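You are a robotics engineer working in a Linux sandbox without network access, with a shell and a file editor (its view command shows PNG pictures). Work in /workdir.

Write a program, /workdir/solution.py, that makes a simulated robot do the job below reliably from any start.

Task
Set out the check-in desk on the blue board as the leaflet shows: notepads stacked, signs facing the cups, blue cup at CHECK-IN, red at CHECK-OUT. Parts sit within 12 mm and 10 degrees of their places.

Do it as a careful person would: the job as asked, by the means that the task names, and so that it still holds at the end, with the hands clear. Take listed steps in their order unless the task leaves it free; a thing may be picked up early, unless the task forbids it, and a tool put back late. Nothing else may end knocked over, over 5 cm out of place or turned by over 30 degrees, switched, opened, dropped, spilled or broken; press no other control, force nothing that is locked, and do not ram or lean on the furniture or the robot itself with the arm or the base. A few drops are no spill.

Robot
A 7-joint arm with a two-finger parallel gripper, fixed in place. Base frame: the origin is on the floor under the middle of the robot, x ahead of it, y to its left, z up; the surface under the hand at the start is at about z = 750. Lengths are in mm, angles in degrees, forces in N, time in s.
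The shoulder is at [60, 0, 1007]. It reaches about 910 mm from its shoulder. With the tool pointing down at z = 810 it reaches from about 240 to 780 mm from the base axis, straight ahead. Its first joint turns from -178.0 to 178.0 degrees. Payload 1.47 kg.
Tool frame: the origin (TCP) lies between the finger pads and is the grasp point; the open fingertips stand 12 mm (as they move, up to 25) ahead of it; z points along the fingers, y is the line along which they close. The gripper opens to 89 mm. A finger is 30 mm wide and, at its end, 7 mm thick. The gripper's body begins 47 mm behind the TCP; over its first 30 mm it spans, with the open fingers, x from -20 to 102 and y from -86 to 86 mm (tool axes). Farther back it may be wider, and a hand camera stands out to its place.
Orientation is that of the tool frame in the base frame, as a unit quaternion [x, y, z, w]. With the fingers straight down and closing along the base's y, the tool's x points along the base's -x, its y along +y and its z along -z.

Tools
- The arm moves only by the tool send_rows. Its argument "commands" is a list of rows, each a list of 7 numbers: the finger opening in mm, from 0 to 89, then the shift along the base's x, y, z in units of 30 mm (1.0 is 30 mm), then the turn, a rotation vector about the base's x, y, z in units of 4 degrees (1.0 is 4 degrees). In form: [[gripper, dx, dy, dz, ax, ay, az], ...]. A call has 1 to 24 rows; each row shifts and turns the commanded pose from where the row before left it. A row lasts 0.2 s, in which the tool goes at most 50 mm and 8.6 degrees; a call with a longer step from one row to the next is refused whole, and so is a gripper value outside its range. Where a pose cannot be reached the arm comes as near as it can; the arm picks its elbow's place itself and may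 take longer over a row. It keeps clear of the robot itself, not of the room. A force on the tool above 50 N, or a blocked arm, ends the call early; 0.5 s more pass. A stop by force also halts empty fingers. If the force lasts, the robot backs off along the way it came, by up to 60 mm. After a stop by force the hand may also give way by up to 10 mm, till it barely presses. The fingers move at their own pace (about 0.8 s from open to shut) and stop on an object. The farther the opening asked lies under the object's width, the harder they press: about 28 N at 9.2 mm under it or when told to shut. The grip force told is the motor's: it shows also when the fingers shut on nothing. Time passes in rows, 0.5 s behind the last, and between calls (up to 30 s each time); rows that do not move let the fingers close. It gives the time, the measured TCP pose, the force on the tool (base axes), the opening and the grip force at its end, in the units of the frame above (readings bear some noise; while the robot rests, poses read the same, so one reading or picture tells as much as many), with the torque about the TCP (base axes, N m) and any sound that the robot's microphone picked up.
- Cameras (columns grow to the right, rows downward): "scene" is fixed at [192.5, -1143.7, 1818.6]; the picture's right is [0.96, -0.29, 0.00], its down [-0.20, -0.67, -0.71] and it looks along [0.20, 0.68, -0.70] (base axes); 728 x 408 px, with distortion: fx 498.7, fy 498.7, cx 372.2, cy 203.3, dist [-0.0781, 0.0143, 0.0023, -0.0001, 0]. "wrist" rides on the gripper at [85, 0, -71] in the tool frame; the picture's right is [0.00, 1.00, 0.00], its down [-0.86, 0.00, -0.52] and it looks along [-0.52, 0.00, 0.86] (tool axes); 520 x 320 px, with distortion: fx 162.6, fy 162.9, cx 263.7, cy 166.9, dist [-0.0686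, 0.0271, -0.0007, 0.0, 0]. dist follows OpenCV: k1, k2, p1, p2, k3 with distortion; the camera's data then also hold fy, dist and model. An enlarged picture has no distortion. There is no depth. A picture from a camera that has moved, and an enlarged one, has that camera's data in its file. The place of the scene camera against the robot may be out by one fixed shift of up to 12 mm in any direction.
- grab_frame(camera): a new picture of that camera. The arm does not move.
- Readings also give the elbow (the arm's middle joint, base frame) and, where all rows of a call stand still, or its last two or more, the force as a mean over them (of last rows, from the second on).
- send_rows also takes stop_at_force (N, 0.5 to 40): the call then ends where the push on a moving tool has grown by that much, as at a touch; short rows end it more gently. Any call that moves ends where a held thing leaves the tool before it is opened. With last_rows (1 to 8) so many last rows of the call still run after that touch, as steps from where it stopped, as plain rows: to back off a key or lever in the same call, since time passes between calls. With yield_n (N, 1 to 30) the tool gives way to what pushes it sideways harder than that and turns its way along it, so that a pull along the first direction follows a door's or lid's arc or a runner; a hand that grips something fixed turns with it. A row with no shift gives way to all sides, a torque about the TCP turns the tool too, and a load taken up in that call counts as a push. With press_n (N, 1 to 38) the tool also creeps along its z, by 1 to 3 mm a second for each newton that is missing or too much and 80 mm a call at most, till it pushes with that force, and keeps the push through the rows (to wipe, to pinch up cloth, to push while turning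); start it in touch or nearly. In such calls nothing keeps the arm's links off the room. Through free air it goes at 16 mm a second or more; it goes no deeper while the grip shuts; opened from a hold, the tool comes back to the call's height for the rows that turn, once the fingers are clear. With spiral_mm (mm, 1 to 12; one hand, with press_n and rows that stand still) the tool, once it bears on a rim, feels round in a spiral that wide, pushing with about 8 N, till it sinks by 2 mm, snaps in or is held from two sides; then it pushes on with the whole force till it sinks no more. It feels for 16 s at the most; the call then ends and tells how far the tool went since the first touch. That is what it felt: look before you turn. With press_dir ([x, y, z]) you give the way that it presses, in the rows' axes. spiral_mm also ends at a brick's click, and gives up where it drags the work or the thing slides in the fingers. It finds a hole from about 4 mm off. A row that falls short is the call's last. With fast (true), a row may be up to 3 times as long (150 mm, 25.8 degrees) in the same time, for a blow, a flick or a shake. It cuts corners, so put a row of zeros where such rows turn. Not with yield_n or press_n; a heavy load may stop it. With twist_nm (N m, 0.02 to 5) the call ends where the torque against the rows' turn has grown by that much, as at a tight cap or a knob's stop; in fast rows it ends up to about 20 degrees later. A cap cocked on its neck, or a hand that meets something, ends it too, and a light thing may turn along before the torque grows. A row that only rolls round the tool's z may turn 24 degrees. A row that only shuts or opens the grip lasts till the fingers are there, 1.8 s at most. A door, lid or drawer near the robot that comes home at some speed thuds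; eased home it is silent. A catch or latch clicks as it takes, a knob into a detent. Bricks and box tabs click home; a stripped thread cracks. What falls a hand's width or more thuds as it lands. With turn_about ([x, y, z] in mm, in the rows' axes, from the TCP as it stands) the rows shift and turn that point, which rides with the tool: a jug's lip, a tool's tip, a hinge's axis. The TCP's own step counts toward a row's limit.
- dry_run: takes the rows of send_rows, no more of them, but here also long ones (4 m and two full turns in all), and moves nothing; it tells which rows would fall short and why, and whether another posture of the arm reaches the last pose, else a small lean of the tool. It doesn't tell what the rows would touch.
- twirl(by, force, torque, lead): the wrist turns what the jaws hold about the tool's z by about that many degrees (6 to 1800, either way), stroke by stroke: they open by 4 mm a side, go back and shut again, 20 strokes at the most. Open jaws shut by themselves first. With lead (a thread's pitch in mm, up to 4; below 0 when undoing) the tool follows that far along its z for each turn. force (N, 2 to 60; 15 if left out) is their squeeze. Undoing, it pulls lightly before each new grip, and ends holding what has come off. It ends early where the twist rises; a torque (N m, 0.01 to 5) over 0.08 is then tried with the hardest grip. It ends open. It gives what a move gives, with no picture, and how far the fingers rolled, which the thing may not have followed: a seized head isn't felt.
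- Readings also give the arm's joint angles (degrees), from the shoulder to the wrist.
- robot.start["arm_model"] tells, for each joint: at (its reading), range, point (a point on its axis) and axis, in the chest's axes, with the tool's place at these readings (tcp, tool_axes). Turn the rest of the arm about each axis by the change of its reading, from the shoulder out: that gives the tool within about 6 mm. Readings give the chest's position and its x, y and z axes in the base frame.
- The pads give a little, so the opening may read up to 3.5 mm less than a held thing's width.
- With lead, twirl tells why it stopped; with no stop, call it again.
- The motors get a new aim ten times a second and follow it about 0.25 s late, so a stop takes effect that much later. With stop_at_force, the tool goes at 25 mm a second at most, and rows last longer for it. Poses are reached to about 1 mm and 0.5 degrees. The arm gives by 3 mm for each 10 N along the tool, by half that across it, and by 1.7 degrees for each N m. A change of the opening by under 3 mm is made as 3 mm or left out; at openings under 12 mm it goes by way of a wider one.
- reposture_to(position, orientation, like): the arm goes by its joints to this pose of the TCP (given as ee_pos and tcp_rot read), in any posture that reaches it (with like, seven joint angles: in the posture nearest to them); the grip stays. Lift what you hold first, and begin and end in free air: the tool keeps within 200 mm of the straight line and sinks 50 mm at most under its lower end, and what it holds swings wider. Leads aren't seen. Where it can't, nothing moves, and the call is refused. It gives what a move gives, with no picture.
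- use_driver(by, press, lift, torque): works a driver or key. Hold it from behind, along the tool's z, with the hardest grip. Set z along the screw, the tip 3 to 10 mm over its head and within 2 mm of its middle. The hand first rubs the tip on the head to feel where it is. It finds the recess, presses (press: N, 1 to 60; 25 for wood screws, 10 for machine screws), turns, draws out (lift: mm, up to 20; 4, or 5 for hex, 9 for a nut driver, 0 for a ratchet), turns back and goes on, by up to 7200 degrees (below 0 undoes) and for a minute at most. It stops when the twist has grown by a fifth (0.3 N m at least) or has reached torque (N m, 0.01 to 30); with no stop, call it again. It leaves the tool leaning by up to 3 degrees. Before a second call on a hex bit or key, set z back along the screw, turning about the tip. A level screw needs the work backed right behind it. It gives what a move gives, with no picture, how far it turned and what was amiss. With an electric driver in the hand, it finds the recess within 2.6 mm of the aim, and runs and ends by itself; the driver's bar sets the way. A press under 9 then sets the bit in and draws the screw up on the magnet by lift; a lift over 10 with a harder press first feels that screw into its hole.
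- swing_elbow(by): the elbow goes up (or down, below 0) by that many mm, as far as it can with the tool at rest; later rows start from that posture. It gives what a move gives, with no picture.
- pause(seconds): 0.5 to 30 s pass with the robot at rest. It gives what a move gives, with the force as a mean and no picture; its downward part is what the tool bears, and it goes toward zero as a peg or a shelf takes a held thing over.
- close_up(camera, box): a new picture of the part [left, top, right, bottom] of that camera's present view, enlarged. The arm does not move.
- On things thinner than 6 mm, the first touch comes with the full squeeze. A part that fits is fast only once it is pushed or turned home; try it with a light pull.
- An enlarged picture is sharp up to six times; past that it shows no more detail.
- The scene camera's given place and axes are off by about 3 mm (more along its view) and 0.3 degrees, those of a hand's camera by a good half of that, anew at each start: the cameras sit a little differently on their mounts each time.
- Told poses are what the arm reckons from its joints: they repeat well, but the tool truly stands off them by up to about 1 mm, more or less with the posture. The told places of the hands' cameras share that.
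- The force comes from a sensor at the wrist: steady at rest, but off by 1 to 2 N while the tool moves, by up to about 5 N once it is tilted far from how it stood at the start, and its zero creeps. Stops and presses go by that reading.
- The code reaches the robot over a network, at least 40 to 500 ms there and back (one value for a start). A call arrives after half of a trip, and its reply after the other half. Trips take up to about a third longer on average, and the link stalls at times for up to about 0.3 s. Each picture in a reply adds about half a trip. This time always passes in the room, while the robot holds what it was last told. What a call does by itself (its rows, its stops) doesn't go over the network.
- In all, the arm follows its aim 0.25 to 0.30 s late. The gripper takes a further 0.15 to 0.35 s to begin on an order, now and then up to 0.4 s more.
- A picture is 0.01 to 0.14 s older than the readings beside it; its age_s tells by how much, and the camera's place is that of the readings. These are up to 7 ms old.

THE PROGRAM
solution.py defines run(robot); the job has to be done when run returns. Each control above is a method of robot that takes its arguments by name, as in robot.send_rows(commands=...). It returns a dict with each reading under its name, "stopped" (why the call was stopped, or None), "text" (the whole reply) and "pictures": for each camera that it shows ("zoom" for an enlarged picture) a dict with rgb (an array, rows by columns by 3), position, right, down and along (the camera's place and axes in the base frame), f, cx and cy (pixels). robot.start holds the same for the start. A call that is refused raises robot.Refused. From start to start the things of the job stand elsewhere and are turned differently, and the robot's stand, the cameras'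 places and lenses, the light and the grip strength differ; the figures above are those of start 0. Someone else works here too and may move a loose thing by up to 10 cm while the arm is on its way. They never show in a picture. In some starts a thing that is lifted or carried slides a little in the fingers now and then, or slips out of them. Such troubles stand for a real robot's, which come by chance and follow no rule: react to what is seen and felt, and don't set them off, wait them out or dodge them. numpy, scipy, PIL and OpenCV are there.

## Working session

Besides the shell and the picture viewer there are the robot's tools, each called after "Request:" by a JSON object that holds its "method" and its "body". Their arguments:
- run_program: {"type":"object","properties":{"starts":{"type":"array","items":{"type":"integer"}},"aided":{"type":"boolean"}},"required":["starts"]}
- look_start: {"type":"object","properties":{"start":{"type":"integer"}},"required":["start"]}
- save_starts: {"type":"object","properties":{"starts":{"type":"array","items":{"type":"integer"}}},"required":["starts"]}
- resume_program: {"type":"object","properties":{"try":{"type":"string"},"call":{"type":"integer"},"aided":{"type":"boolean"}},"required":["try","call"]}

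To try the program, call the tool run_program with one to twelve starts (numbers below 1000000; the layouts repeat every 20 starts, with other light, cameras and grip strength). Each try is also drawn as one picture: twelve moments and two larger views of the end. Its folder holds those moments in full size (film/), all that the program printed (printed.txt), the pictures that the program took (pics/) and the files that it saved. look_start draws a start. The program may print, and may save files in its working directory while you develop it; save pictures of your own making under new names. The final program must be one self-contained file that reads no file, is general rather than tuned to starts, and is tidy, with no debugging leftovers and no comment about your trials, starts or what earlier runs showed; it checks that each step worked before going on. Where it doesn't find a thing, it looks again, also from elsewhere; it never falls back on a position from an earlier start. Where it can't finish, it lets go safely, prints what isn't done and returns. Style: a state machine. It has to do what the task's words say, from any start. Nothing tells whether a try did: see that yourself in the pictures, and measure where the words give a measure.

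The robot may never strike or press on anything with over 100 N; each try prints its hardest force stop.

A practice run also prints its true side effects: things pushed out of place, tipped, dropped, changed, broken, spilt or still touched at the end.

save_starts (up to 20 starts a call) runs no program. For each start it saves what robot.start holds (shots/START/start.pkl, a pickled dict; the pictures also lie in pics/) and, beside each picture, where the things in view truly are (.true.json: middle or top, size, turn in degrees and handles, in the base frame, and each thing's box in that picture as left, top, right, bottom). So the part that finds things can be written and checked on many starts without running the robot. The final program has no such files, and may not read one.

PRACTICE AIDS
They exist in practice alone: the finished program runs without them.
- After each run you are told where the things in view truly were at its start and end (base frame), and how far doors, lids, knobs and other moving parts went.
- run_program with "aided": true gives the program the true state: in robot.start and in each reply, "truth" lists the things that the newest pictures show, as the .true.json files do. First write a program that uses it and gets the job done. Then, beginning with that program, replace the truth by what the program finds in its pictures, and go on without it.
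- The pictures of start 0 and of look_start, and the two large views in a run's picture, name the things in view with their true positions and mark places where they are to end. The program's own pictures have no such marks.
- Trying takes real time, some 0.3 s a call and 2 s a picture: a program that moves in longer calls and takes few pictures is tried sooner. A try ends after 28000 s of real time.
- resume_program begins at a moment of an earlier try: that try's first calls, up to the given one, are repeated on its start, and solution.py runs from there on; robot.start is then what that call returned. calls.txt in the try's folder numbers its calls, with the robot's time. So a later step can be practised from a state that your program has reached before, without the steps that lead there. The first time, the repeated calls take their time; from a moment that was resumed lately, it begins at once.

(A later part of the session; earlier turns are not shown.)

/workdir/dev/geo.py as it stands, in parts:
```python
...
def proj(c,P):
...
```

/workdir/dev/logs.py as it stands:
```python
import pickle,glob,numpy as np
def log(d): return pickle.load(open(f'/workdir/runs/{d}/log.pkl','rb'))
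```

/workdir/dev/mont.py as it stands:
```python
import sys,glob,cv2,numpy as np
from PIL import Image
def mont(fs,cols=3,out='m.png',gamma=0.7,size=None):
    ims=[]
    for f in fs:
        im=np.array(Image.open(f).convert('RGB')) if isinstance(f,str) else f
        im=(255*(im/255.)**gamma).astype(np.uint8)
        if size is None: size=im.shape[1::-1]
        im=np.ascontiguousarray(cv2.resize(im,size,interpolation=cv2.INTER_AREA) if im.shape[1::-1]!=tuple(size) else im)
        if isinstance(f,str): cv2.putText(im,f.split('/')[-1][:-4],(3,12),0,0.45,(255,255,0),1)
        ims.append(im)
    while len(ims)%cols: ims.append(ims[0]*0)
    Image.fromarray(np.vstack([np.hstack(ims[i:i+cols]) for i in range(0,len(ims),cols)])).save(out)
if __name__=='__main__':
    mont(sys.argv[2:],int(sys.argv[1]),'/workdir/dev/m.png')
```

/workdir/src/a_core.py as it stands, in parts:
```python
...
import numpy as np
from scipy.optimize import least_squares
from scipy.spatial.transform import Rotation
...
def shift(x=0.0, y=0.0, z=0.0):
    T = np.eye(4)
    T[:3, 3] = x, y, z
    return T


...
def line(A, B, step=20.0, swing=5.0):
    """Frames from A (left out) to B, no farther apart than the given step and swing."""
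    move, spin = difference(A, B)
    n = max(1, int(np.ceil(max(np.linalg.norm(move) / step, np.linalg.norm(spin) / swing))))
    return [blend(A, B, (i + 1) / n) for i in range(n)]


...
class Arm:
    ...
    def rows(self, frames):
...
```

Request:
{"method": "run_program", "body": {"starts": [32,3,4,5,6,7,8,9], "aided": true}}

```text
start 32: the program ran to its end; ended at 522 s after 518 calls; force stops 0; side effects: none; picture: runs/011_start32/film.png
truly, at the start (base frame, mm): mesh pen pot middle [497.0, -548.0, 800.0], turned -91.0 degrees; whiteboard eraser middle [523.0, 154.0, 769.0], turned 11.0 degrees; yellow notepad middle [340.0, 229.0, 792.0], turned -87.0 degrees; yellow notepad middle [342.0, -604.0, 792.0], turned -88.0 degrees; hand gel middle [738.0, -390.0, 802.0], turned -68.0 degrees; check-in sign middle [717.0, -565.0, 770.0], turned -176.0 degrees; check-out sign middle [718.0, 153.0, 770.0], turned -3.0 degrees; cup holder middle [728.0, -146.0, 765.0], turned -110.0 degrees; blue paper cup middle [735.0, -26.0, 790.0], turned -96.0 degrees; cup holder middle [740.0, -255.0, 765.0], turned -109.0 degrees; red paper cup middle [735.0, -26.0, 798.0], turned -96.0 degrees; desk board middle [445.0, -200.0, 773.0], turned -90.0 degrees; right notepad cover middle [342.0, -604.0, 795.0], turned to -0.0 degrees (shut 0.0, open 182.0); check-in sign face middle [715.0, -547.0, 793.0], turned to -0.9 degrees (shut -55.0, open 60.0); notepad rest middle [342.0, -604.0, 770.0], turned -88.0 degrees
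truly, at the end (base frame, mm): mesh pen pot middle [559.0, 1.0, 806.0], turned -39.0 degrees; whiteboard eraser middle [559.0, -400.0, 775.0], turned 0.0 degrees; yellow notepad middle [543.0, -198.0, 782.0], turned -90.0 degrees; yellow notepad middle [543.0, -198.0, 788.0], turned -90.0 degrees; hand gel middle [302.0, -200.0, 808.0], turned -110.0 degrees; check-in sign middle [392.0, -48.0, 756.0], turned -91.0 degrees; check-out sign middle [389.0, -350.0, 756.0], turned -90.0 degrees; cup holder middle [303.0, -50.0, 771.0], turned -78.0 degrees; blue paper cup middle [303.0, -50.0, 800.0], turned -75.0 degrees; cup holder middle [303.0, -349.0, 771.0], turned -114.0 degrees; red paper cup middle [303.0, -350.0, 800.0], turned -118.0 degrees; right notepad cover middle [543.0, -198.0, 791.0], turned to -0.0 degrees (shut 0.0, open 182.0); desk board middle [445.0, -200.0, 773.0], turned -90.0 degrees; check-in sign face middle [374.0, -47.0, 779.0], turned to -1.2 degrees (shut -55.0, open 60.0); sign rest middle [717.0, 153.0, 760.0], turned 176.0 degrees; desk leaflet middle [912.0, -224.0, 883.0], turned -92.0 degrees
truly, parts that move: right notepad cover turns from 0 (shut) to 182 (open) degrees: -0 at the start, -0 to -0 on the way, -0 at the end; check-in sign face turns from -55 (shut) to 60 (open) degrees: -0.9 at the start, -2.9 to 5.4 on the way, -1.2 at the end; check-out sign face turns from -55 (shut) to 60 (open) degrees: -0.9 at the start, -2.5 to 6.4 on the way, -1.3 at the end; left notepad cover turns from 0 (shut) to 182 (open) degrees: -0 at the start, -0 to -0 on the way, -0 at the end

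start 3: the program ran to its end; ended at 458 s after 498 calls; force stops 0; side effects: none; picture: runs/011_start3/film.png
truly, at the start (base frame, mm): mesh pen pot middle [509.0, -385.0, 800.0], turned -88.0 degrees; whiteboard eraser middle [521.0, 324.0, 769.0], turned -7.0 degrees; yellow notepad middle [336.0, 363.0, 792.0], turned -85.0 degrees; yellow notepad middle [324.0, -467.0, 792.0], turned -97.0 degrees; hand gel middle [727.0, -230.0, 802.0], turned -75.0 degrees; check-in sign middle [696.0, -404.0, 770.0], turned 162.0 degrees; check-out sign middle [733.0, 300.0, 770.0], turned -5.0 degrees; cup holder middle [699.0, 29.0, 765.0], turned -83.0 degrees; blue paper cup middle [712.0, 171.0, 790.0], turned -68.0 degrees; cup holder middle [710.0, -125.0, 765.0], turned -103.0 degrees; red paper cup middle [712.0, 171.0, 798.0], turned -68.0 degrees; desk board middle [445.0, -50.0, 773.0], turned -90.0 degrees
truly, at the end (base frame, mm): mesh pen pot middle [559.0, 149.0, 806.0], turned -31.0 degrees; whiteboard eraser middle [558.0, -250.0, 775.0], turned 0.0 degrees; yellow notepad middle [542.0, -49.0, 782.0], turned -90.0 degrees; yellow notepad middle [542.0, -50.0, 788.0], turned -90.0 degrees; hand gel middle [303.0, -51.0, 808.0], turned -8.0 degrees; check-in sign middle [392.0, 100.0, 756.0], turned -90.0 degrees; check-out sign middle [392.0, -201.0, 756.0], turned -91.0 degrees; cup holder middle [303.0, 101.0, 771.0], turned -63.0 degrees; blue paper cup middle [303.0, 100.0, 800.0], turned -31.0 degrees; cup holder middle [303.0, -200.0, 771.0], turned -131.0 degrees; red paper cup middle [303.0, -200.0, 800.0], turned -93.0 degrees; right notepad cover middle [542.0, -51.0, 791.0], turned to -0.0 degrees (shut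 0.0, open 182.0); left notepad cover middle [542.0, -50.0, 785.0], turned to -0.0 degrees (shut 0.0, open 182.0); desk board middle [445.0, -50.0, 773.0], turned -90.0 degrees; desk leaflet middle [894.0, -51.0, 883.0], turned -94.0 degrees; check-out sign face middle [374.0, -200.0, 779.0], turned to -1.2 degrees (shut -55.0, open 60.0)
truly, parts that move: left notepad cover turns from 0 (shut) to 182 (open) degrees: -0 at the start, -0 to -0 on the way, -0 at the end; right notepad cover turns from 0 (shut) to 182 (open) degrees: -0 at the start, -0 to -0 on the way, -0 at the end; check-in sign face turns from -55 (shut) to 60 (open) degrees: -0.9 at the start, -2.5 to 5 on the way, -1.2 at the end; check-out sign face turns from -55 (shut) to 60 (open) degrees: -0.9 at the start, -2.5 to 5 on the way, -1.2 at the end

start 4: the program ran to its end; ended at 469 s after 501 calls; force stops 0; side effects: none; picture: runs/011_start4/film.png
truly, at the start (base frame, mm): mesh pen pot middle [500.0, -442.0, 800.0], turned -91.0 degrees; whiteboard eraser middle [534.0, 281.0, 769.0], turned -9.0 degrees; yellow notepad middle [321.0, 322.0, 792.0], turned -80.0 degrees; yellow notepad middle [334.0, -516.0, 792.0], turned -85.0 degrees; hand gel middle [710.0, -273.0, 802.0], turned -77.0 degrees; check-in sign middle [710.0, -464.0, 770.0], turned -165.0 degrees; check-out sign middle [743.0, 235.0, 770.0], turned -2.0 degrees; cup holder middle [715.0, -4.0, 765.0], turned -126.0 degrees; blue paper cup middle [719.0, 101.0, 790.0], turned -81.0 degrees; cup holder middle [743.0, -175.0, 765.0], turned -99.0 degrees; red paper cup middle [719.0, 101.0, 798.0], turned -81.0 degrees; right notepad cover middle [334.0, -517.0, 795.0], turned to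 -0.0 degrees (shut 0.0, open 182.0); desk board middle [445.0, -100.0, 773.0], turned -90.0 degrees; notepad rest middle [334.0, -516.0, 770.0], turned -85.0 degrees; check-in sign face middle [705.0, -446.0, 793.0], turned to -0.9 degrees (shut -55.0, open 60.0); sign rest middle [710.0, -464.0, 760.0], turned 15.0 degrees
truly, at the end (base frame, mm): mesh pen pot middle [559.0, 101.0, 806.0], turned -34.0 degrees; whiteboard eraser middle [556.0, -299.0, 775.0], turned 0.0 degrees; yellow notepad middle [542.0, -101.0, 782.0], turned -90.0 degrees; yellow notepad middle [542.0, -98.0, 788.0], turned -90.0 degrees; hand gel middle [302.0, -99.0, 808.0], turned -107.0 degrees; check-in sign middle [392.0, 50.0, 756.0], turned -90.0 degrees; check-out sign middle [388.0, -250.0, 756.0], turned -88.0 degrees; cup holder middle [302.0, 51.0, 771.0], turned -114.0 degrees; blue paper cup middle [303.0, 50.0, 800.0], turned -48.0 degrees; cup holder middle [303.0, -251.0, 771.0], turned -131.0 degrees; red paper cup middle [303.0, -250.0, 800.0], turned -105.0 degrees; right notepad cover middle [542.0, -99.0, 791.0], turned to -0.0 degrees (shut 0.0, open 182.0); left notepad cover middle [542.0, -102.0, 785.0], turned to -0.0 degrees (shut 0.0, open 182.0); desk board middle [445.0, -100.0, 773.0], turned -90.0 degrees; desk leaflet middle [911.0, -106.0, 883.0], turned -86.0 degrees; check-in sign face middle [374.0, 50.0, 779.0], turned to -1.1 degrees (shut -55.0, open 60.0)
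truly, parts that move: right notepad cover turns from 0 (shut) to 182 (open) degrees: -0 at the start, -0 to -0 on the way, -0 at the end; check-in sign face turns from -55 (shut) to 60 (open) degrees: -0.9 at the start, -2.4 to 5.2 on the way, -1.1 at the end; left notepad cover turns from 0 (shut) to 182 (open) degrees: -0 at the start, -0 to 0.1 on the way, -0 at the end; check-out sign face turns from -55 (shut) to 60 (open) degrees: -0.9 at the start, -2 to 6.3 on the way, 0.3 at the end

start 5: the program ran to its end; ended at 534 s after 498 calls; force stops 0; side effects: none; picture: runs/011_start5/film.png
truly, at the start (base frame, mm): mesh pen pot middle [528.0, -432.0, 800.0], turned -90.0 degrees; whiteboard eraser middle [517.0, 266.0, 769.0], turned 28.0 degrees; yellow notepad middle [336.0, 346.0, 792.0], turned -92.0 degrees; yellow notepad middle [343.0, -504.0, 792.0], turned -96.0 degrees; hand gel middle [714.0, -275.0, 802.0], turned -108.0 degrees; check-in sign middle [710.0, -453.0, 770.0], turned 161.0 degrees; check-out sign middle [742.0, 240.0, 770.0], turned -5.0 degrees; cup holder middle [703.0, -52.0, 765.0], turned -83.0 degrees; blue paper cup middle [737.0, 113.0, 790.0], turned -78.0 degrees; cup holder middle [734.0, -156.0, 765.0], turned -69.0 degrees; red paper cup middle [737.0, 113.0, 798.0], turned -78.0 degrees; left notepad cover middle [336.0, 345.0, 795.0], turned to -0.0 degrees (shut 0.0, open 182.0)
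truly, at the end (base frame, mm): mesh pen pot middle [558.0, 102.0, 806.0], turned -34.0 degrees; whiteboard eraser middle [559.0, -300.0, 775.0], turned 0.0 degrees; yellow notepad middle [542.0, -99.0, 782.0], turned -90.0 degrees; yellow notepad middle [542.0, -99.0, 788.0], turned -90.0 degrees; hand gel middle [302.0, -100.0, 808.0], turned -136.0 degrees; check-in sign middle [392.0, 50.0, 756.0], turned -90.0 degrees; check-out sign middle [393.0, -250.0, 756.0], turned -90.0 degrees; cup holder middle [302.0, 50.0, 771.0], turned -63.0 degrees; blue paper cup middle [302.0, 50.0, 800.0], turned -17.0 degrees; cup holder middle [302.0, -250.0, 771.0], turned -72.0 degrees; red paper cup middle [303.0, -250.0, 800.0], turned -75.0 degrees; right notepad cover middle [542.0, -100.0, 791.0], turned to -0.0 degrees (shut 0.0, open 182.0); desk board middle [445.0, -100.0, 773.0], turned -90.0 degrees; desk leaflet middle [898.0, -96.0, 883.0], turned -88.0 degrees; check-in sign face middle [374.0, 50.0, 779.0], turned to -1.2 degrees (shut -55.0, open 60.0); check-out sign face middle [375.0, -250.0, 779.0], turned to -1.3 degrees (shut -55.0, open 60.0)
truly, parts that move: left notepad cover turns from 0 (shut) to 182 (open) degrees: -0 at the start, -0 to -0 on the way, -0 at the end; right notepad cover turns from 0 (shut) to 182 (open) degrees: -0 at the start, -0 to -0 on the way, -0 at the end; check-out sign face turns from -55 (shut) to 60 (open) degrees: -0.9 at the start, -2.5 to 5.1 on the way, -1.3 at the end; check-in sign face turns from -55 (shut) to 60 (open) degrees: -0.9 at the start, -2.8 to 5.1 on the way, -1.2 at the end

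start 6: the program ran to its end; ended at 471 s after 498 calls; force stops 0; side effects: none; picture: runs/011_start6/film.png
truly, at the start (base frame, mm): mesh pen pot middle [536.0, -436.0, 800.0], turned -93.0 degrees; whiteboard eraser middle [517.0, 251.0, 769.0], turned 26.0 degrees; yellow notepad middle [325.0, 293.0, 792.0], turned -90.0 degrees; yellow notepad middle [326.0, -509.0, 792.0], turned -80.0 degrees; hand gel middle [703.0, -293.0, 802.0], turned -95.0 degrees; check-in sign middle [732.0, -449.0, 770.0], turned 172.0 degrees; check-out sign middle [727.0, 244.0, 770.0], turned 1.0 degrees; cup holder middle [715.0, -7.0, 765.0], turned -55.0 degrees; blue paper cup middle [705.0, 112.0, 790.0], turned -90.0 degrees; cup holder middle [731.0, -145.0, 765.0], turned -88.0 degrees; red paper cup middle [705.0, 112.0, 798.0], turned -90.0 degrees; desk board middle [445.0, -100.0, 773.0], turned -90.0 degrees; left notepad cover middle [325.0, 292.0, 795.0], turned to -0.0 degrees (shut 0.0, open 182.0)
truly, at the end (base frame, mm): mesh pen pot middle [558.0, 100.0, 806.0], turned -36.0 degrees; whiteboard eraser middle [560.0, -297.0, 775.0], turned 0.0 degrees; yellow notepad middle [542.0, -98.0, 782.0], turned -90.0 degrees; yellow notepad middle [542.0, -98.0, 788.0], turned -90.0 degrees; hand gel middle [302.0, -100.0, 808.0], turned -123.0 degrees; check-in sign middle [389.0, 51.0, 756.0], turned -90.0 degrees; check-out sign middle [391.0, -249.0, 756.0], turned -90.0 degrees; cup holder middle [304.0, 50.0, 771.0], turned -43.0 degrees; blue paper cup middle [302.0, 50.0, 800.0], turned -86.0 degrees; cup holder middle [303.0, -249.0, 771.0], turned -121.0 degrees; red paper cup middle [304.0, -249.0, 800.0], turned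 -143.0 degrees; right notepad cover middle [542.0, -99.0, 791.0], turned to -0.0 degrees (shut 0.0, open 182.0); desk board middle [445.0, -100.0, 773.0], turned -90.0 degrees; desk leaflet middle [912.0, -82.0, 883.0], turned -87.0 degrees; check-in sign face middle [371.0, 51.0, 779.0], turned to -1.1 degrees (shut -55.0, open 60.0); check-out sign face middle [373.0, -249.0, 779.0], turned to -1.2 degrees (shut -55.0, open 60.0)
truly, parts that move: left notepad cover turns from 0 (shut) to 182 (open) degrees: -0 at the start, -0 to -0 on the way, -0 at the end; right notepad cover turns from 0 (shut) to 182 (open) degrees: -0 at the start, -0 to -0 on the way, -0 at the end; check-out sign face turns from -55 (shut) to 60 (open) degrees: -0.9 at the start, -2.9 to 5.3 on the way, -1.2 at the end; check-in sign face turns from -55 (shut) to 60 (open) degrees: -0.9 at the start, -2.7 to 5.3 on the way, -1.1 at the end

start 7: the program ran to its end; ended at 612 s after 499 calls; force stops 0; side effects: none; picture: runs/011_start7/film.png
truly, at the start (base frame, mm): mesh pen pot middle [525.0, -460.0, 800.0], turned -90.0 degrees; whiteboard eraser middle [522.0, 280.0, 769.0], turned -9.0 degrees; yellow notepad middle [338.0, 297.0, 792.0], turned -90.0 degrees; yellow notepad middle [337.0, -525.0, 792.0], turned -113.0 degrees; hand gel middle [740.0, -256.0, 802.0], turned -109.0 degrees; check-in sign middle [703.0, -451.0, 770.0], turned -169.0 degrees; check-out sign middle [731.0, 262.0, 770.0], turned 5.0 degrees; cup holder middle [737.0, -34.0, 765.0], turned -89.0 degrees; blue paper cup middle [727.0, 90.0, 790.0], turned -88.0 degrees; cup holder middle [716.0, -154.0, 765.0], turned -92.0 degrees; red paper cup middle [727.0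, 90.0, 798.0], turned -88.0 degrees; right notepad cover middle [336.0, -526.0, 795.0], turned to -0.0 degrees (shut 0.0, open 182.0); desk board middle [445.0, -100.0, 773.0], turned -90.0 degrees
truly, at the end (base frame, mm): mesh pen pot middle [558.0, 100.0, 806.0], turned -34.0 degrees; whiteboard eraser middle [558.0, -301.0, 775.0], turned 0.0 degrees; yellow notepad middle [542.0, -100.0, 782.0], turned -90.0 degrees; yellow notepad middle [542.0, -102.0, 788.0], turned -90.0 degrees; hand gel middle [302.0, -101.0, 808.0], turned -171.0 degrees; check-in sign middle [392.0, 50.0, 756.0], turned -90.0 degrees; check-out sign middle [392.0, -251.0, 756.0], turned -90.0 degrees; cup holder middle [303.0, 50.0, 771.0], turned -104.0 degrees; blue paper cup middle [303.0, 50.0, 800.0], turned -54.0 degrees; cup holder middle [303.0, -250.0, 771.0], turned -125.0 degrees; red paper cup middle [303.0, -251.0, 800.0], turned -112.0 degrees; right notepad cover middle [542.0, -103.0, 791.0], turned to -0.0 degrees (shut 0.0, open 182.0); left notepad cover middle [542.0, -101.0, 785.0], turned to -0.0 degrees (shut 0.0, open 182.0); desk board middle [445.0, -100.0, 773.0], turned -90.0 degrees; desk leaflet middle [909.0, -121.0, 883.0], turned -85.0 degrees; check-in sign face middle [374.0, 50.0, 779.0], turned to -1.1 degrees (shut -55.0, open 60.0)
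truly, parts that move: right notepad cover turns from 0 (shut) to 182 (open) degrees: -0 at the start, -0 to -0 on the way, -0 at the end; left notepad cover turns from 0 (shut) to 182 (open) degrees: -0 at the start, -0 to -0 on the way, -0 at the end; check-out sign face turns from -55 (shut) to 60 (open) degrees: -0.9 at the start, -2.7 to 5.1 on the way, -1.2 at the end; check-in sign face turns from -55 (shut) to 60 (open) degrees: -0.9 at the start, -2.4 to 5.2 on the way, -1.1 at the end

start 8: the program ran to its end; ended at 528 s after 494 calls; force stops 0; side effects: none; picture: runs/011_start8/film.png
truly, at the start (base frame, mm): mesh pen pot middle [523.0, -462.0, 800.0], turned -85.0 degrees; whiteboard eraser middle [514.0, 264.0, 769.0], turned 21.0 degrees; yellow notepad middle [329.0, 347.0, 792.0], turned -93.0 degrees; yellow notepad middle [348.0, -519.0, 792.0], turned -82.0 degrees; hand gel middle [742.0, -259.0, 802.0], turned -85.0 degrees; check-in sign middle [697.0, -458.0, 770.0], turned -168.0 degrees; check-out sign middle [737.0, 235.0, 770.0], turned 9.0 degrees; cup holder middle [731.0, -58.0, 765.0], turned -91.0 degrees; blue paper cup middle [724.0, 75.0, 790.0], turned -95.0 degrees; cup holder middle [722.0, -179.0, 765.0], turned -107.0 degrees; red paper cup middle [724.0, 75.0, 798.0], turned -95.0 degrees; desk board middle [445.0, -100.0, 773.0], turned -90.0 degrees
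truly, at the end (base frame, mm): mesh pen pot middle [558.0, 101.0, 806.0], turned -27.0 degrees; whiteboard eraser middle [559.0, -300.0, 775.0], turned 0.0 degrees; yellow notepad middle [542.0, -99.0, 782.0], turned -90.0 degrees; yellow notepad middle [542.0, -98.0, 788.0], turned -90.0 degrees; hand gel middle [302.0, -100.0, 808.0], turned -150.0 degrees; check-in sign middle [392.0, 50.0, 756.0], turned -89.0 degrees; check-out sign middle [390.0, -251.0, 756.0], turned -88.0 degrees; cup holder middle [303.0, 50.0, 771.0], turned -75.0 degrees; blue paper cup middle [303.0, 50.0, 800.0], turned -120.0 degrees; cup holder middle [728.0, -182.0, 765.0], turned -135.0 degrees; red paper cup middle [303.0, -251.0, 796.0], turned -177.0 degrees; right notepad cover middle [542.0, -99.0, 791.0], turned to -0.0 degrees (shut 0.0, open 182.0); left notepad cover middle [542.0, -100.0, 785.0], turned to -0.0 degrees (shut 0.0, open 182.0); desk board middle [445.0, -100.0, 773.0], turned -90.0 degrees; desk leaflet middle [889.0, -128.0, 883.0], turned -87.0 degrees; check-in sign face middle [374.0, 50.0, 779.0], turned to -1.1 degrees (shut -55.0, open 60.0)
truly, parts that move: left notepad cover turns from 0 (shut) to 182 (open) degrees: -0 at the start, -0 to -0 on the way, -0 at the end; right notepad cover turns from 0 (shut) to 182 (open) degrees: -0 at the start, -0 to -0 on the way, -0 at the end; check-out sign face turns from -55 (shut) to 60 (open) degrees: -0.9 at the start, -2.1 to 6.2 on the way, 0.6 at the end; check-in sign face turns from -55 (shut) to 60 (open) degrees: -0.9 at the start, -2.8 to 5.2 on the way, -1.1 at the end

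start 9: the program ran to its end; ended at 694 s after 513 calls; force stops 0; side effects: none; picture: runs/011_start9/film.png
truly, at the start (base frame, mm): mesh pen pot middle [535.0, -443.0, 800.0], turned -91.0 degrees; whiteboard eraser middle [531.0, 278.0, 769.0], turned -6.0 degrees; yellow notepad middle [335.0, 323.0, 792.0], turned -82.0 degrees; yellow notepad middle [324.0, -528.0, 792.0], turned -81.0 degrees; hand gel middle [700.0, -295.0, 802.0], turned -107.0 degrees; check-in sign middle [712.0, -463.0, 770.0], turned 161.0 degrees; check-out sign middle [738.0, 222.0, 770.0], turned 1.0 degrees; cup holder middle [713.0, -19.0, 765.0], turned -73.0 degrees; blue paper cup middle [714.0, 111.0, 790.0], turned -96.0 degrees; cup holder middle [717.0, -170.0, 765.0], turned -87.0 degrees; red paper cup middle [714.0, 111.0, 798.0], turned -96.0 degrees; right notepad cover middle [324.0, -529.0, 795.0], turned to -0.0 degrees (shut 0.0, open 182.0); desk board middle [445.0, -100.0, 773.0], turned -90.0 degrees; check-in sign face middle [718.0, -446.0, 793.0], turned to -0.9 degrees (shut -55.0, open 60.0); sign rest middle [712.0, -463.0, 760.0], turned -19.0 degrees
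truly, at the end (base frame, mm): mesh pen pot middle [558.0, 101.0, 806.0], turned -28.0 degrees; whiteboard eraser middle [557.0, -301.0, 775.0], turned 0.0 degrees; yellow notepad middle [542.0, -100.0, 782.0], turned -90.0 degrees; yellow notepad middle [542.0, -98.0, 788.0], turned -90.0 degrees; hand gel middle [303.0, -100.0, 808.0], turned -165.0 degrees; check-in sign middle [392.0, 49.0, 756.0], turned -90.0 degrees; check-out sign middle [392.0, -250.0, 756.0], turned -91.0 degrees; cup holder middle [303.0, 51.0, 771.0], turned -60.0 degrees; blue paper cup middle [303.0, 50.0, 800.0], turned -94.0 degrees; cup holder middle [302.0, -251.0, 771.0], turned -118.0 degrees; red paper cup middle [303.0, -251.0, 800.0], turned -151.0 degrees; right notepad cover middle [542.0, -99.0, 791.0], turned to -0.0 degrees (shut 0.0, open 182.0); desk board middle [445.0, -100.0, 773.0], turned -90.0 degrees; desk leaflet middle [885.0, -127.0, 883.0], turned -96.0 degrees; check-in sign face middle [374.0, 49.0, 779.0], turned to -1.0 degrees (shut -55.0, open 60.0); check-out sign face middle [374.0, -249.0, 779.0], turned to -1.1 degrees (shut -55.0, open 60.0)
truly, parts that move: right notepad cover turns from 0 (shut) to 182 (open) degrees: -0 at the start, -0 to 0.2 on the way, -0 at the end; check-in sign face turns from -55 (shut) to 60 (open) degrees: -0.9 at the start, -2.5 to 5.3 on the way, -1 at the end; left notepad cover turns from 0 (shut) to 182 (open) degrees: -0 at the start, -0 to -0 on the way, -0 at the end; check-out sign face turns from -55 (shut) to 60 (open) degrees: -0.9 at the start, -17 to 5.3 on the way, -1.1 at the end
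```

```bash
cd /workdir; for d in runs/011_*; do echo "#### $d"; grep -E "MOVED|WATCH|DROPPED|REFUSED|Traceback|Trouble|DRY.*short" $d/printed.txt | cut -c1-230; done; grep -A22 "== CHECK-OUT holder" runs/011_start8/printed.txt | cut -c1-200; cat > dev/slides.py <<'E'
import re,sys,glob,numpy as np
for f in sorted(sum([glob.glob(a+'/printed.txt') for a in sys.argv[1:]],[])):
    D={}
    for l in open(f):
        m=re.match(r'\s+INHAND (\w+) (.*?) \[(.*?)\] yaw (\S+) tilt (\S+) c .* w (\S+)',l)
        if m: D.setdefault(m[2],{})[m[1]]=(np.array(m[3].split(),float),float(m[4]),float(m[5]),float(m[6]))
    for n,d in D.items():
        if 'lift' in d and 'low' in d:
            dd=d['low'][0]-d['lift'][0]
            if np.abs(dd).max()>2.5: print(f.split('/')[1],n,d['lift'][0],'->',dd,'yaw',d['lift'][1],d['low'][1],'tilt',d['lift'][2],d['low'][2],'w',d['low'][3])
E
python3 dev/slides.py 'runs/011_*'
```

```text
#### runs/011_start3
#### runs/011_start32
  MOVED at pick pen pot [ 497. -548.  750.] 0.0 -> [547.0, -576.0, 800.0] 0.0 0 tool [ 517.3 -509.3  868.2] 40.3
#### runs/011_start4
#### runs/011_start5
#### runs/011_start6
#### runs/011_start7
#### runs/011_start8
  INHAND DROPPED CHECK-OUT holder [  6. -33. 101.] yaw -105 tilt 0 c [728.0, -182.0, 765.0] w 49.9 0.1
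#### runs/011_start9
  MOVED at pick pen pot [ 535. -443.  750.] 0.0 -> [465.0, -426.0, 800.0] 0.0 0 tool [ 497.8 -464.7  875.8] 53.5
== CHECK-OUT holder 362.6
  plans 1 [(3.0, 1.5, 76, [0.18, -0.1, -0.98], [-2.0, 1.0, 33.0], -1, [-12.0, 41.0, -3.0, 83.0, -2.0, 45.0, 17.0])]
  grip 76 -> 76.3 0.1 F [-0.1 -0.4 -0.1] [0.06, -0.01, 0.01] [302.7, 49.8, 848.8]
  travel 50 0 1
  at [302.7  49.8 898.8] err [-0.1  0.   0.5] [ 0.  -0.1  0. ] F [0.1 0.  0.2] w 76.3 q [  8 -43   4 164   3  59 158]
  repo [457.6  21.8 947. ] err [ 0.3 -0.8  0.7] [-0.1 -0.1  0.1] want [  1 -15   2 137   1  54 111] q [  1 -15   2 137   1  54 111] None
  repo [611.5 -59.8 926.4] err [-0.1 -1.  -0.1] [0.2 0.1 0.2] want [ -6  13   0 110  -1  50  64] q [ -3  13  -3 110   0  50  63] None
  repo [ 720.  -177.8  843. ] err [ 0.  -0.3  0.1] [0.1 0.1 0.1] want [-12  41  -3  83  -2  45  17] q [-13  41  -2  82  -2  45  17] None
  at [ 720.  -177.8  843. ] err [ 0.  -0.4  0.1] [ 0.1 -0.   0.1] F [0.  0.  0.3] w 76.3 q [-12  41  -2  83  -2  45  17]
  DRY every row is in reach
  at [ 720.  -177.8  783. ] err [-0.6  0.1 -0.2] [-0.5 -0.1 -0. ] F [ 0.2 -0.5  0.1] w 76.3 q [-12  46  -3  84  -3  38  18]
  grip 50 -> 59.2 20.1 F [ 0.1 -0.4  0.3] [0.06, 0.04, 0.01] [719.4, -177.4, 783.0]
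  at [ 719.4 -177.4  803. ] err [ 0.4  0.6 -0.2] [0. 0. 0.] F [-0.3 -0.6 -0.2] w 59.2 q [-12  44  -3  84  -3  40  18]
  INHAND lift CHECK-OUT holder [-0. -1. 17.] yaw -77 tilt 0 c [723.0, -178.0, 786.0] w 59.2 19.3
stopped: stopped in row 7: the held thing left the tool; the commanded pose is now the measured one [687.7, -197.4, 862.9] [-0.1 -0.1  0.1]
  INHAND over CHECK-OUT holder [  6. -33. 101.] yaw -105 tilt 0 c [728.0, -182.0, 765.0] w 49.9 0.2
  INHAND DROPPED CHECK-OUT holder [  6. -33. 101.] yaw -105 tilt 0 c [728.0, -182.0, 765.0] w 49.9 0.1
  at [ 687.7 -197.4  922.9] err [-0.1  0.6 -0.4] [-0.   0.   0.1] F [-0.4 -0.4  0. ] w 49.9 q [-14  30  -3  87  -2  51  14]
== blue cup 393.7
  plans 11 [(4.2, 1.5, 84, [0.18, -0.1, -0.98], [-1.0, 0.0, 83.0], -25, [10.0, 35.0, -2.0, 82.0, -8.0, 54.0, 43.0])]
  grip 84 -> 84.0 0.0 F [-0.4 -0.5  0. ] [0.08, -0.05, 0.03] [687.6, -196.8, 922.6]
  travel 0 0 1
  repo [723.5  75.3 897.8] err [-0.2  0.3  0.1] [-0.   0.4  0.1] want [10 35 -2 82 -8 54 43] q [10 36 -2 82 -8 54 43] None
011_start32 lower notepad [57. -2. 78.] -> [ 4. -1.  4.] yaw -144.0 -144.0 tilt 20.0 21.0 w 6.1
011_start32 CHECK-OUT sign [ -8. -29.  45.] -> [-1.  0.  4.] yaw -4.0 -8.0 tilt 10.0 7.0 w 0.8
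011_start32 hand gel [-6. -0. 20.] -> [-2. -1.  4.] yaw -23.0 -26.0 tilt 0.0 0.0 w 41.2
011_start4 CHECK-OUT sign [-39. -29.  30.] -> [1. 1. 4.] yaw -10.0 -17.0 tilt 10.0 4.0 w 0.7
011_start5 CHECK-IN holder [ 0. -0. 17.] -> [-0.  0. -4.] yaw -38.0 -34.0 tilt 0.0 1.0 w 58.8
011_start5 hand gel [-4. -0. 21.] -> [-1.  0.  3.] yaw -48.0 -46.0 tilt 0.0 1.0 w 41.2
011_start8 eraser [ 0.  0. 16.] -> [0. 0. 4.] yaw 0.0 0.0 tilt 0.0 0.0 w 52.0
011_start8 upper notepad [-0.  0. 93.] -> [-2.  2.  4.] yaw 0.0 0.0 tilt 20.0 21.0 w 6.0
011_start8 CHECK-OUT sign [-36. -30.  27.] -> [0. 2. 5.] yaw -18.0 -16.0 tilt 7.0 5.0 w 0.8
```

```bash
cd /workdir
cd dev && python3 - <<'E'
from logs import *
from geo import *
import glob,os
np.set_printoptions(suppress=True,linewidth=200,precision=2)
L=log('011_start3')
for e in L[:3]: print(e['tag'],{k:v for k,v in e['pic'].items() if k!='rgb'})
for d in sorted(glob.glob('../runs/01[01]_*')):
    L=log(os.path.basename(d));b=[t for e in L for t in e['truth'] if t['name']=='desk board'][0]['centre']
    ring=np.array([[b[0]+x,b[1]+y,750] for x in np.arange(-200,230,10) for y in(-285,285)]+[[b[0]+x,b[1]+y,750] for y in np.arange(-270,270,10) for x in(-215,220)],float)
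    inn=np.array([[b[0]+x,b[1]+y,756] for x in np.arange(-190,190,20) for y in np.arange(-260,260,20)],float)
    out=[]
    for i in (0,5,7,10,15,4,14):
        c=L[i]['pic'];r=[]
        for P in (ring,inn):
            u=proj(c,P).round().astype(int);h,w=c['rgb'].shape[:2];ok=(u[:,0]>=0)&(u[:,0]<w)&(u[:,1]>=0)&(u[:,1]<h)
            r.append(np.median(c['rgb'][u[ok,1],u[ok,0]],0).astype(int))
        out.append('%d,%d,%d/%d,%d,%d'%(*r[0],*r[1]))
    print(os.path.basename(d)[4:],' '.join(out))
E
```

```text
survey0:wide {'position': array([ 395.9,  281.4, 1163.9]), 'right': array([ 0.64, -0.77, -0.  ]), 'down': array([-0.77, -0.64,  0.02]), 'along': array([-0.01, -0.01, -1.  ]), 'f': 162.6, 'cx': 263.7, 'cy': 166.9, 'fy': 162.9, 'dist': array([-0.07,  0.03, -0.  ,  0.  ,  0.  ]), 'model': 'radial', 'age_s': 0.133}
survey0:tile {'position': array([ 395.9,  281.4, 1163.9]), 'right': array([ 0.64, -0.77, -0.  ]), 'down': array([-0.77, -0.64,  0.02]), 'along': array([-0.01, -0.01, -1.  ]), 'f': 291.9, 'cx': 479.9, 'cy': 264.9, 'age_s': 0.107}
survey0:tile {'position': array([ 395.9,  281.4, 1163.9]), 'right': array([ 0.64, -0.77, -0.  ]), 'down': array([-0.77, -0.64,  0.02]), 'along': array([-0.01, -0.01, -1.  ]), 'f': 289.8, 'cx': 266.9, 'cy': 263.6, 'age_s': 0.103}
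start1 124,132,139/48,65,85 125,136,143/46,64,83 120,130,137/45,61,79 113,122,130/44,60,79 126,136,144/44,62,82 142,144,143/59,78,103 139,141,150/58,77,100
start12 135,134,131/50,62,75 107,107,105/41,52,63 124,125,123/47,58,71 124,124,121/48,60,72 104,104,101/38,48,60 124,117,114/50,60,72 122,113,109/48,58,69
start19 142,137,135/62,73,87 151,147,147/55,67,82 162,159,158/60,73,89 150,147,146/57,70,87 136,133,132/46,59,74 141,143,146/64,78,94 144,147,150/64,78,95
start2 125,122,117/53,64,77 125,125,122/48,60,73 118,119,116/46,57,68 132,133,128/50,63,76 114,114,110/42,54,65 128,127,124/56,68,81 125,125,122/55,67,80
start3 135,131,122/57,69,78 126,124,117/47,59,68 147,146,137/58,72,82 132,131,122/51,63,73 122,121,114/45,57,67 149,139,128/66,75,82 147,135,124/66,75,82
start32 135,136,131/50,62,73 136,136,132/54,67,81 136,136,131/51,64,76 132,132,127/51,63,75 126,126,120/46,59,71 148,127,115/108,91,77 143,122,109/57,59,66
start4 132,126,124/53,65,79 132,129,127/52,64,77 135,133,131/52,64,77 130,128,127/51,62,76 111,109,108/41,51,63 137,134,133/58,71,86 134,126,122/57,69,84
start5 136,133,132/56,68,83 141,139,139/54,67,83 133,134,135/52,64,78 135,135,134/50,63,79 128,128,128/45,59,74 143,144,148/54,70,90 143,143,146/54,70,89
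start6 123,115,108/53,62,73 121,115,107/46,56,65 138,133,127/58,68,78 133,128,121/52,62,74 118,113,107/44,55,66 145,141,134/67,79,91 146,143,136/64,75,88
start7 129,121,121/53,63,77 139,137,136/54,65,80 142,138,138/54,64,79 134,130,130/50,61,75 116,114,112/43,53,66 120,119,119/83,81,82 125,124,123/53,63,76
start8 129,117,109/51,58,67 119,110,103/45,52,61 116,107,100/44,50,57 121,112,105/46,53,61 122,112,105/43,51,60 136,124,114/55,63,73 134,121,111/54,62,71
start9 126,125,118/54,67,76 127,128,124/48,62,75 145,147,142/62,76,89 139,141,136/51,66,81 129,131,126/45,60,74 148,147,139/85,87,92 148,148,140/69,81,90
```

```bash
cd /workdir/dev && cat >> logs.py <<'E'
import sys;sys.path.insert(0,'/workdir')
NAMES={'mesh pen pot':'pot','whiteboard eraser':'eraser','yellow notepad':'notepad','hand gel':'gel','check-in sign':'sign','check-out sign':'sign','cup holder':'holder','blue paper cup':'cup','red paper cup':'cup'}
def tframe(t):
    k=NAMES[t['name']];c=t['centre'];a=np.radians({'notepad':t['yaw']+90,'sign':t['yaw']+90,'eraser':t['yaw']}.get(k,0))
    T=np.eye(4);T[:2,:2]=[[np.cos(a),-np.sin(a)],[np.sin(a),np.cos(a)]];T[:3,3]=c[0],c[1],t['foot_top_z'][0];return T
E
python3 - <<'E'
from logs import *
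from geo import *
from mont import mont
ims=[]
for d in ('011_start3','011_start5'):
  L=log(d)
  for name in ('check-in sign','check-out sign'):
    best=None
    for e in L:
        for t in e['truth']:
            if t['name']==name and t['tilt']<2 and e['tag'][:4]!='held':
                T=tframe(t);s,y=np.meshgrid(np.arange(62,-6,-.25),np.arange(110,-110,-.25),indexing='ij')
                P=np.stack([-33.5+s*np.sin(np.radians(34)),y,s*np.cos(np.radians(34))],-1)@T[:3,:3].T+T[:3,3]
                c=e['pic'];u=proj(c,P[::20,::20]);h,w=c['rgb'].shape[:2]
                n=T[:3,:3]@[-.83,0,.56]
                if u.min()<0 or u[...,0].max()>w or u[...,1].max()>h or (c['position']-T[:3,3])@n<0: continue
                a=cv2.contourArea(np.array([u[0,0],u[0,-1],u[-1,-1],u[-1,0]],np.float32))
                if best is None or a>best[0]: best=(a,e['tag'],c,P)
    a,tag,c,P=best;print(a,tag);u=proj(c,P).astype(np.float32);im=cv2.remap(c['rgb'],u[...,0],u[...,1],cv2.INTER_CUBIC)
    for y in range(-100,101,10): cv2.line(im,((110-y)*4,0),((110-y)*4,8 if y%50 else 18),(255,255,0))
    for s in range(0,61,10): cv2.line(im,(0,(62-s)*4),(10,(62-s)*4),(255,255,0))
    ims.append(im)
mont(ims,2,gamma=0.8)
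E
```

```text
13282.469874711736 placed CHECK-IN holder:wide
16661.121214940096 survey3:tile
6869.338636243134 hover red cup:wide
15850.05383887564 survey3:tile
```

View /workdir/dev/m.png

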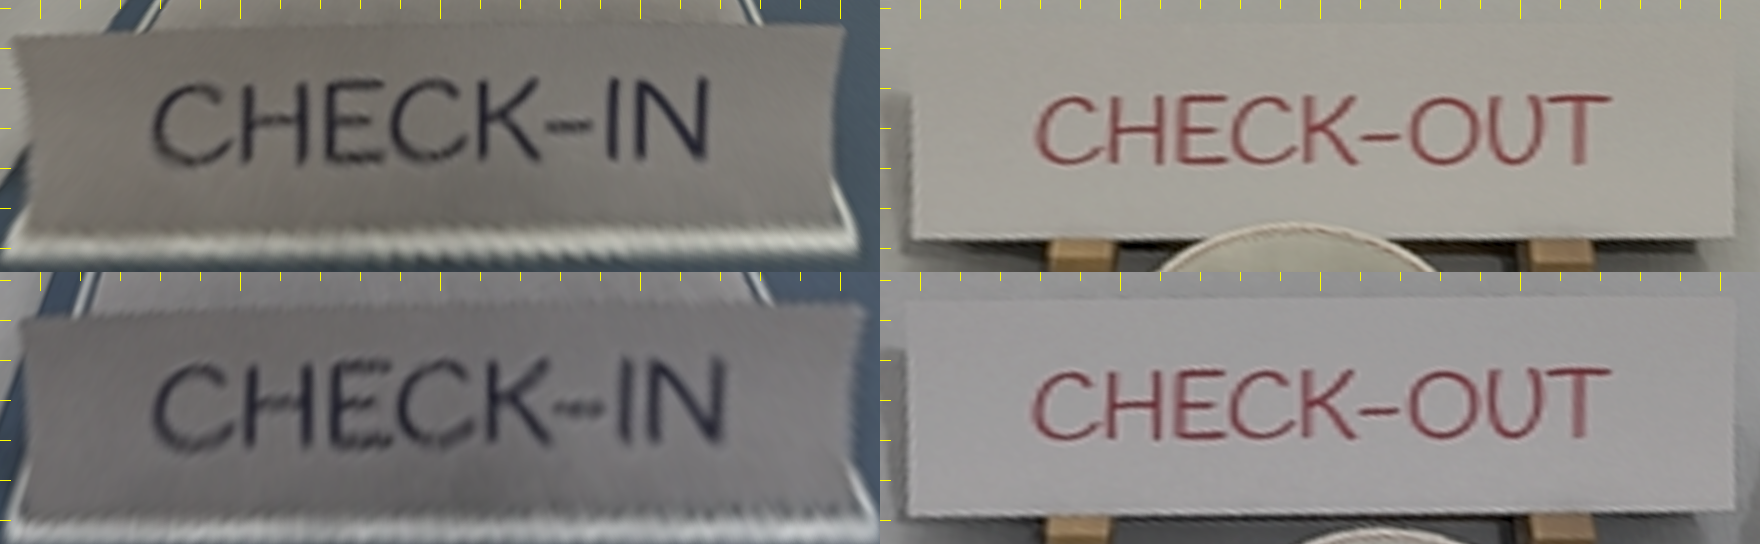

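```bash
cd /workdir && cat > src/c_see.py <<'E'


# --------------------------------------------------------------------------
# How the parts look
# --------------------------------------------------------------------------

STEP, DARK_LINE, BRIGHT_LINE = 0, -1, 1


def ring(radius, z, x=0.0, y=0.0):
    a = np.radians(np.arange(0, 361, 10))
    return np.stack([x + radius * np.cos(a), y + radius * np.sin(a), np.full_like(a, z)], 1)


def oblong(x0, x1, y0, y1, z):
    return np.array([(x0, y0, z), (x1, y0, z), (x1, y1, z), (x0, y1, z), (x0, y0, z)], float)


def lathe(*profile):
    return np.vstack([ring(radius, z)[:-1] for radius, z in profile])


def extrusion(half_width, *profile):
    return np.array([(x, y, z) for x, z in profile for y in (-half_width, half_width)], float)


def strokes(starts, ends, normals, others, sort, spacing=5.0):
    """Samples along segments, as rows: point, direction, the normals on both sides, sort and length."""
    lengths = np.linalg.norm(ends - starts, axis=1)
    counts = np.ceil(lengths / spacing).astype(int)
    i = np.repeat(np.arange(len(starts)), counts)
    t = np.concatenate([(np.arange(n) + 0.5) / n for n in counts])[:, None]
    return np.column_stack([starts[i] + t * (ends - starts)[i], (ends - starts)[i] / lengths[i, None],
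                            normals[i], others[i], np.full(len(i), sort), (lengths / counts)[i]])


def mark(points, normal, sort, spacing=5.0):
    """A line on a surface; without a normal it runs round the part's axis."""
    points = np.asarray(points, float)
    normals = (points[1:] + points[:-1]) * [1, 1, 0] if normal is None else np.tile(normal, (len(points) - 1, 1))
    normals = normals / np.linalg.norm(normals, axis=1, keepdims=True)
    return strokes(points[:-1], points[1:], normals, normals, sort, spacing)


class Piece:
    """A convex piece of a part: its edges, the marks on it and the colours of spots on its faces."""

    def __init__(self, corners, paint, marks=(), outlined=True):
        hull = ConvexHull(corners)
        self.corners = corners[hull.vertices]
        normals = hull.equations[:, :3]
        face, k = np.nonzero(hull.neighbors > np.arange(len(normals))[:, None])
        other = hull.neighbors[face, k]
        starts, ends = (corners[hull.simplices[face, (k + i) % 3]] for i in (1, 2))
        bent = ((normals[face] * normals[other]).sum(1) < 0.9999) & (np.linalg.norm(ends - starts, axis=1) > 1.5)
        self.edges = strokes(starts[bent], ends[bent], normals[face[bent]], normals[other[bent]], STEP)[:None if outlined else 0]
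        self.marks = np.vstack([np.zeros((0, 14)), *marks])
        triangles = corners[hull.simplices]
        areas = np.linalg.norm(np.cross(triangles[:, 1] - triangles[:, 0], triangles[:, 2] - triangles[:, 0]), axis=1)
        random = np.random.default_rng(0)
        chosen = random.choice(len(areas), 700, p=areas / areas.sum())
        spots = (random.dirichlet([1, 1, 1], len(chosen))[..., None] * triangles[chosen]).sum(1)
        colours = np.array([paint(*spot, *normal) or "" for spot, normal in zip(spots, normals[chosen])])
        self.spots, self.normals, self.colours = (a[colours != ""] for a in (spots, normals[chosen], colours))

    def lines(self, eye):
        """The samples of edges and marks that show from the eye."""
        def facing(rows, column):
            sight = eye - rows[:, :3]
            return (rows[:, column:column + 3] * sight).sum(1) / np.linalg.norm(sight, axis=1)

        outline = (facing(self.edges, 6) > 0) != (facing(self.edges, 9) > 0)
        return np.vstack([self.edges[outline], self.marks[facing(self.marks, 6) > 0.2]])
E
cat > src/d_view.py <<'E'


# --------------------------------------------------------------------------
# Pictures
# --------------------------------------------------------------------------


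def small_move(change):
    """The frame for a shift (mm) and a rotation vector (degrees)."""
    T = shift(*change[:3])
    T[:3, :3] = Rotation.from_rotvec(change[3:], degrees=True).as_matrix()
    return T


@dataclass
class Camera:
    """What has been learnt about a camera: how it truly sits, and the colour that it gives to white."""
    correction: np.ndarray
    white: np.ndarray


class View:
    """A picture, with the parts of the robot that may be in the way."""

    def __init__(self, picture, camera, robot_parts):
        self.camera, self.robot_parts = camera, robot_parts
        self.rgb = cv2.GaussianBlur(picture["rgb"].astype(np.float32), (0, 0), 0.7)
        self.size = np.array(self.rgb.shape[1::-1])
        self.told = shift(*picture["position"])
        self.told[:3, :3] = Rotation.from_matrix(np.array([picture[k] for k in ("right", "down", "along")]).T).as_matrix()
        self.focal = np.array([picture["f"], picture.get("fy", picture["f"])])
        self.centre = np.array([picture["cx"], picture["cy"]])
        self.distortion = picture.get("dist", np.zeros(5))

    @property
    def frame(self):
        return self.told @ self.camera.correction

    def project(self, points, frame=None):
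        frame = self.frame if frame is None else frame
        local = (points - frame[:3, 3]) @ frame[:3, :3]
        depth = np.maximum(local[..., 2], 0.05 * np.abs(local[..., :2]).max(-1) + 1)
        x, y = local[..., 0] / depth, local[..., 1] / depth
        k1, k2, p1, p2, _ = self.distortion
        r2 = x * x + y * y
        gain = 1 + (k1 + k2 * np.minimum(r2, 6)) * np.minimum(r2, 6) + 2 * (p1 * y + p2 * x)
        return np.stack([x * gain + p2 * r2, y * gain + p1 * r2], -1) * self.focal + self.centre

    def sample(self, pixels, image=None):
        image = self.rgb / self.camera.white if image is None else image
        flat_list = pixels.reshape(-1, pixels.shape[-2], 2).astype(np.float32)
        values = cv2.remap(image, flat_list, None, cv2.INTER_LINEAR, borderMode=cv2.BORDER_REPLICATE)
        return values.reshape(pixels.shape[:-1] + image.shape[2:])

    def free(self, pixels, in_front=()):
        """Which pixels lie in the picture and are hidden neither by the robot nor by the convex bodies."""
        mask = np.ones(self.size[::-1], np.uint8)
        for corners in list(self.robot_parts) + list(in_front):
            outline = cv2.convexHull(np.clip(self.project(corners), -9000, 9000).round().astype(np.int32))
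            cv2.fillConvexPoly(mask, outline, 0)
        inside = ((pixels > 2) & (pixels < self.size - 3)).all(-1)
        u, v = np.moveaxis(np.clip(pixels, 0, self.size - 1).round().astype(int), -1, 0)
        return inside & (mask[v, u] > 0)


def ramp(value, zero, one):
    return np.clip((value - zero) / (one - zero), 0, 1)


class Traces:
    """What one view shows across each sample of a part's lines."""
    HALF = 40

    def __init__(self, view, points, directions, sorts, lengths, reach):
        self.view, self.points = view, points
        self.pixels = view.project(points)
        along = view.project(points + directions) - self.pixels
        stretch = np.linalg.norm(along, axis=1) + 1e-6
        along /= stretch[:, None]
        self.across = along[:, ::-1] * [1, -1]
        self.scale = view.focal[0] / np.linalg.norm(points - view.frame[:3, 3], axis=1)
        self.weight = lengths * np.minimum(stretch / self.scale, 1) * np.minimum(self.scale, 1)
        self.pitch = np.clip((reach * self.scale + 4) / self.HALF, 0.35, 2.0)
        offsets = np.arange(-self.HALF, self.HALF + 1) * self.pitch[:, None]
        grid = self.pixels[:, None] + offsets[..., None] * self.across[:, None]
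        gap = np.where(sorts == STEP, np.maximum(1, 0.5 * self.scale), 1.3 + 2.2 * self.scale)[:, None, None]
        image = np.log(view.rgb / view.camera.white + 0.25)
        left, right, back, ahead, middle = (view.sample(grid + gap * side[:, None], image) for side in (
            -self.across, self.across, -along, along, 0 * along))
        change, drift = (np.linalg.norm(d + 1.5 * (d - d.mean(-1, keepdims=True)), axis=-1) for d in (right - left, ahead - back))
        ridge = np.minimum(*(sorts[:, None] * (middle - side).mean(-1) for side in (left, right)))
        response = np.where(sorts[:, None] == STEP, change - 0.7 * drift, 3 * ridge)
        before, peak, after = response[:, :-2], response[:, 1:-1], response[:, 2:]
        is_peak = (peak > before) & (peak >= after) & (peak > 0.03)
        strength = np.where(is_peak, ramp(peak, 0.03, 9) / (ramp(peak, 0.03, 9) + 0.011), 0)
        place = offsets[:, 1:-1] + self.pitch[:, None] * (after - before) / np.where(is_peak, 2 * (2 * peak - before - after), np.inf)
        best = np.argsort(-strength, 1)[:, :6]
        self.strengths, self.places = (np.take_along_axis(a, best, 1) for a in (strength, place))

    def rates(self, moved_pixels):
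        """How far each sample moves across its line for each of the trial moves."""
        return np.stack([((pixels - self.pixels) * self.across).sum(1) for pixels in moved_pixels], 1)
E
sed -i 's/^from scipy.optimize import least_squares/from scipy.spatial import ConvexHull/' src/a_core.py
```

```text
(no output)
```

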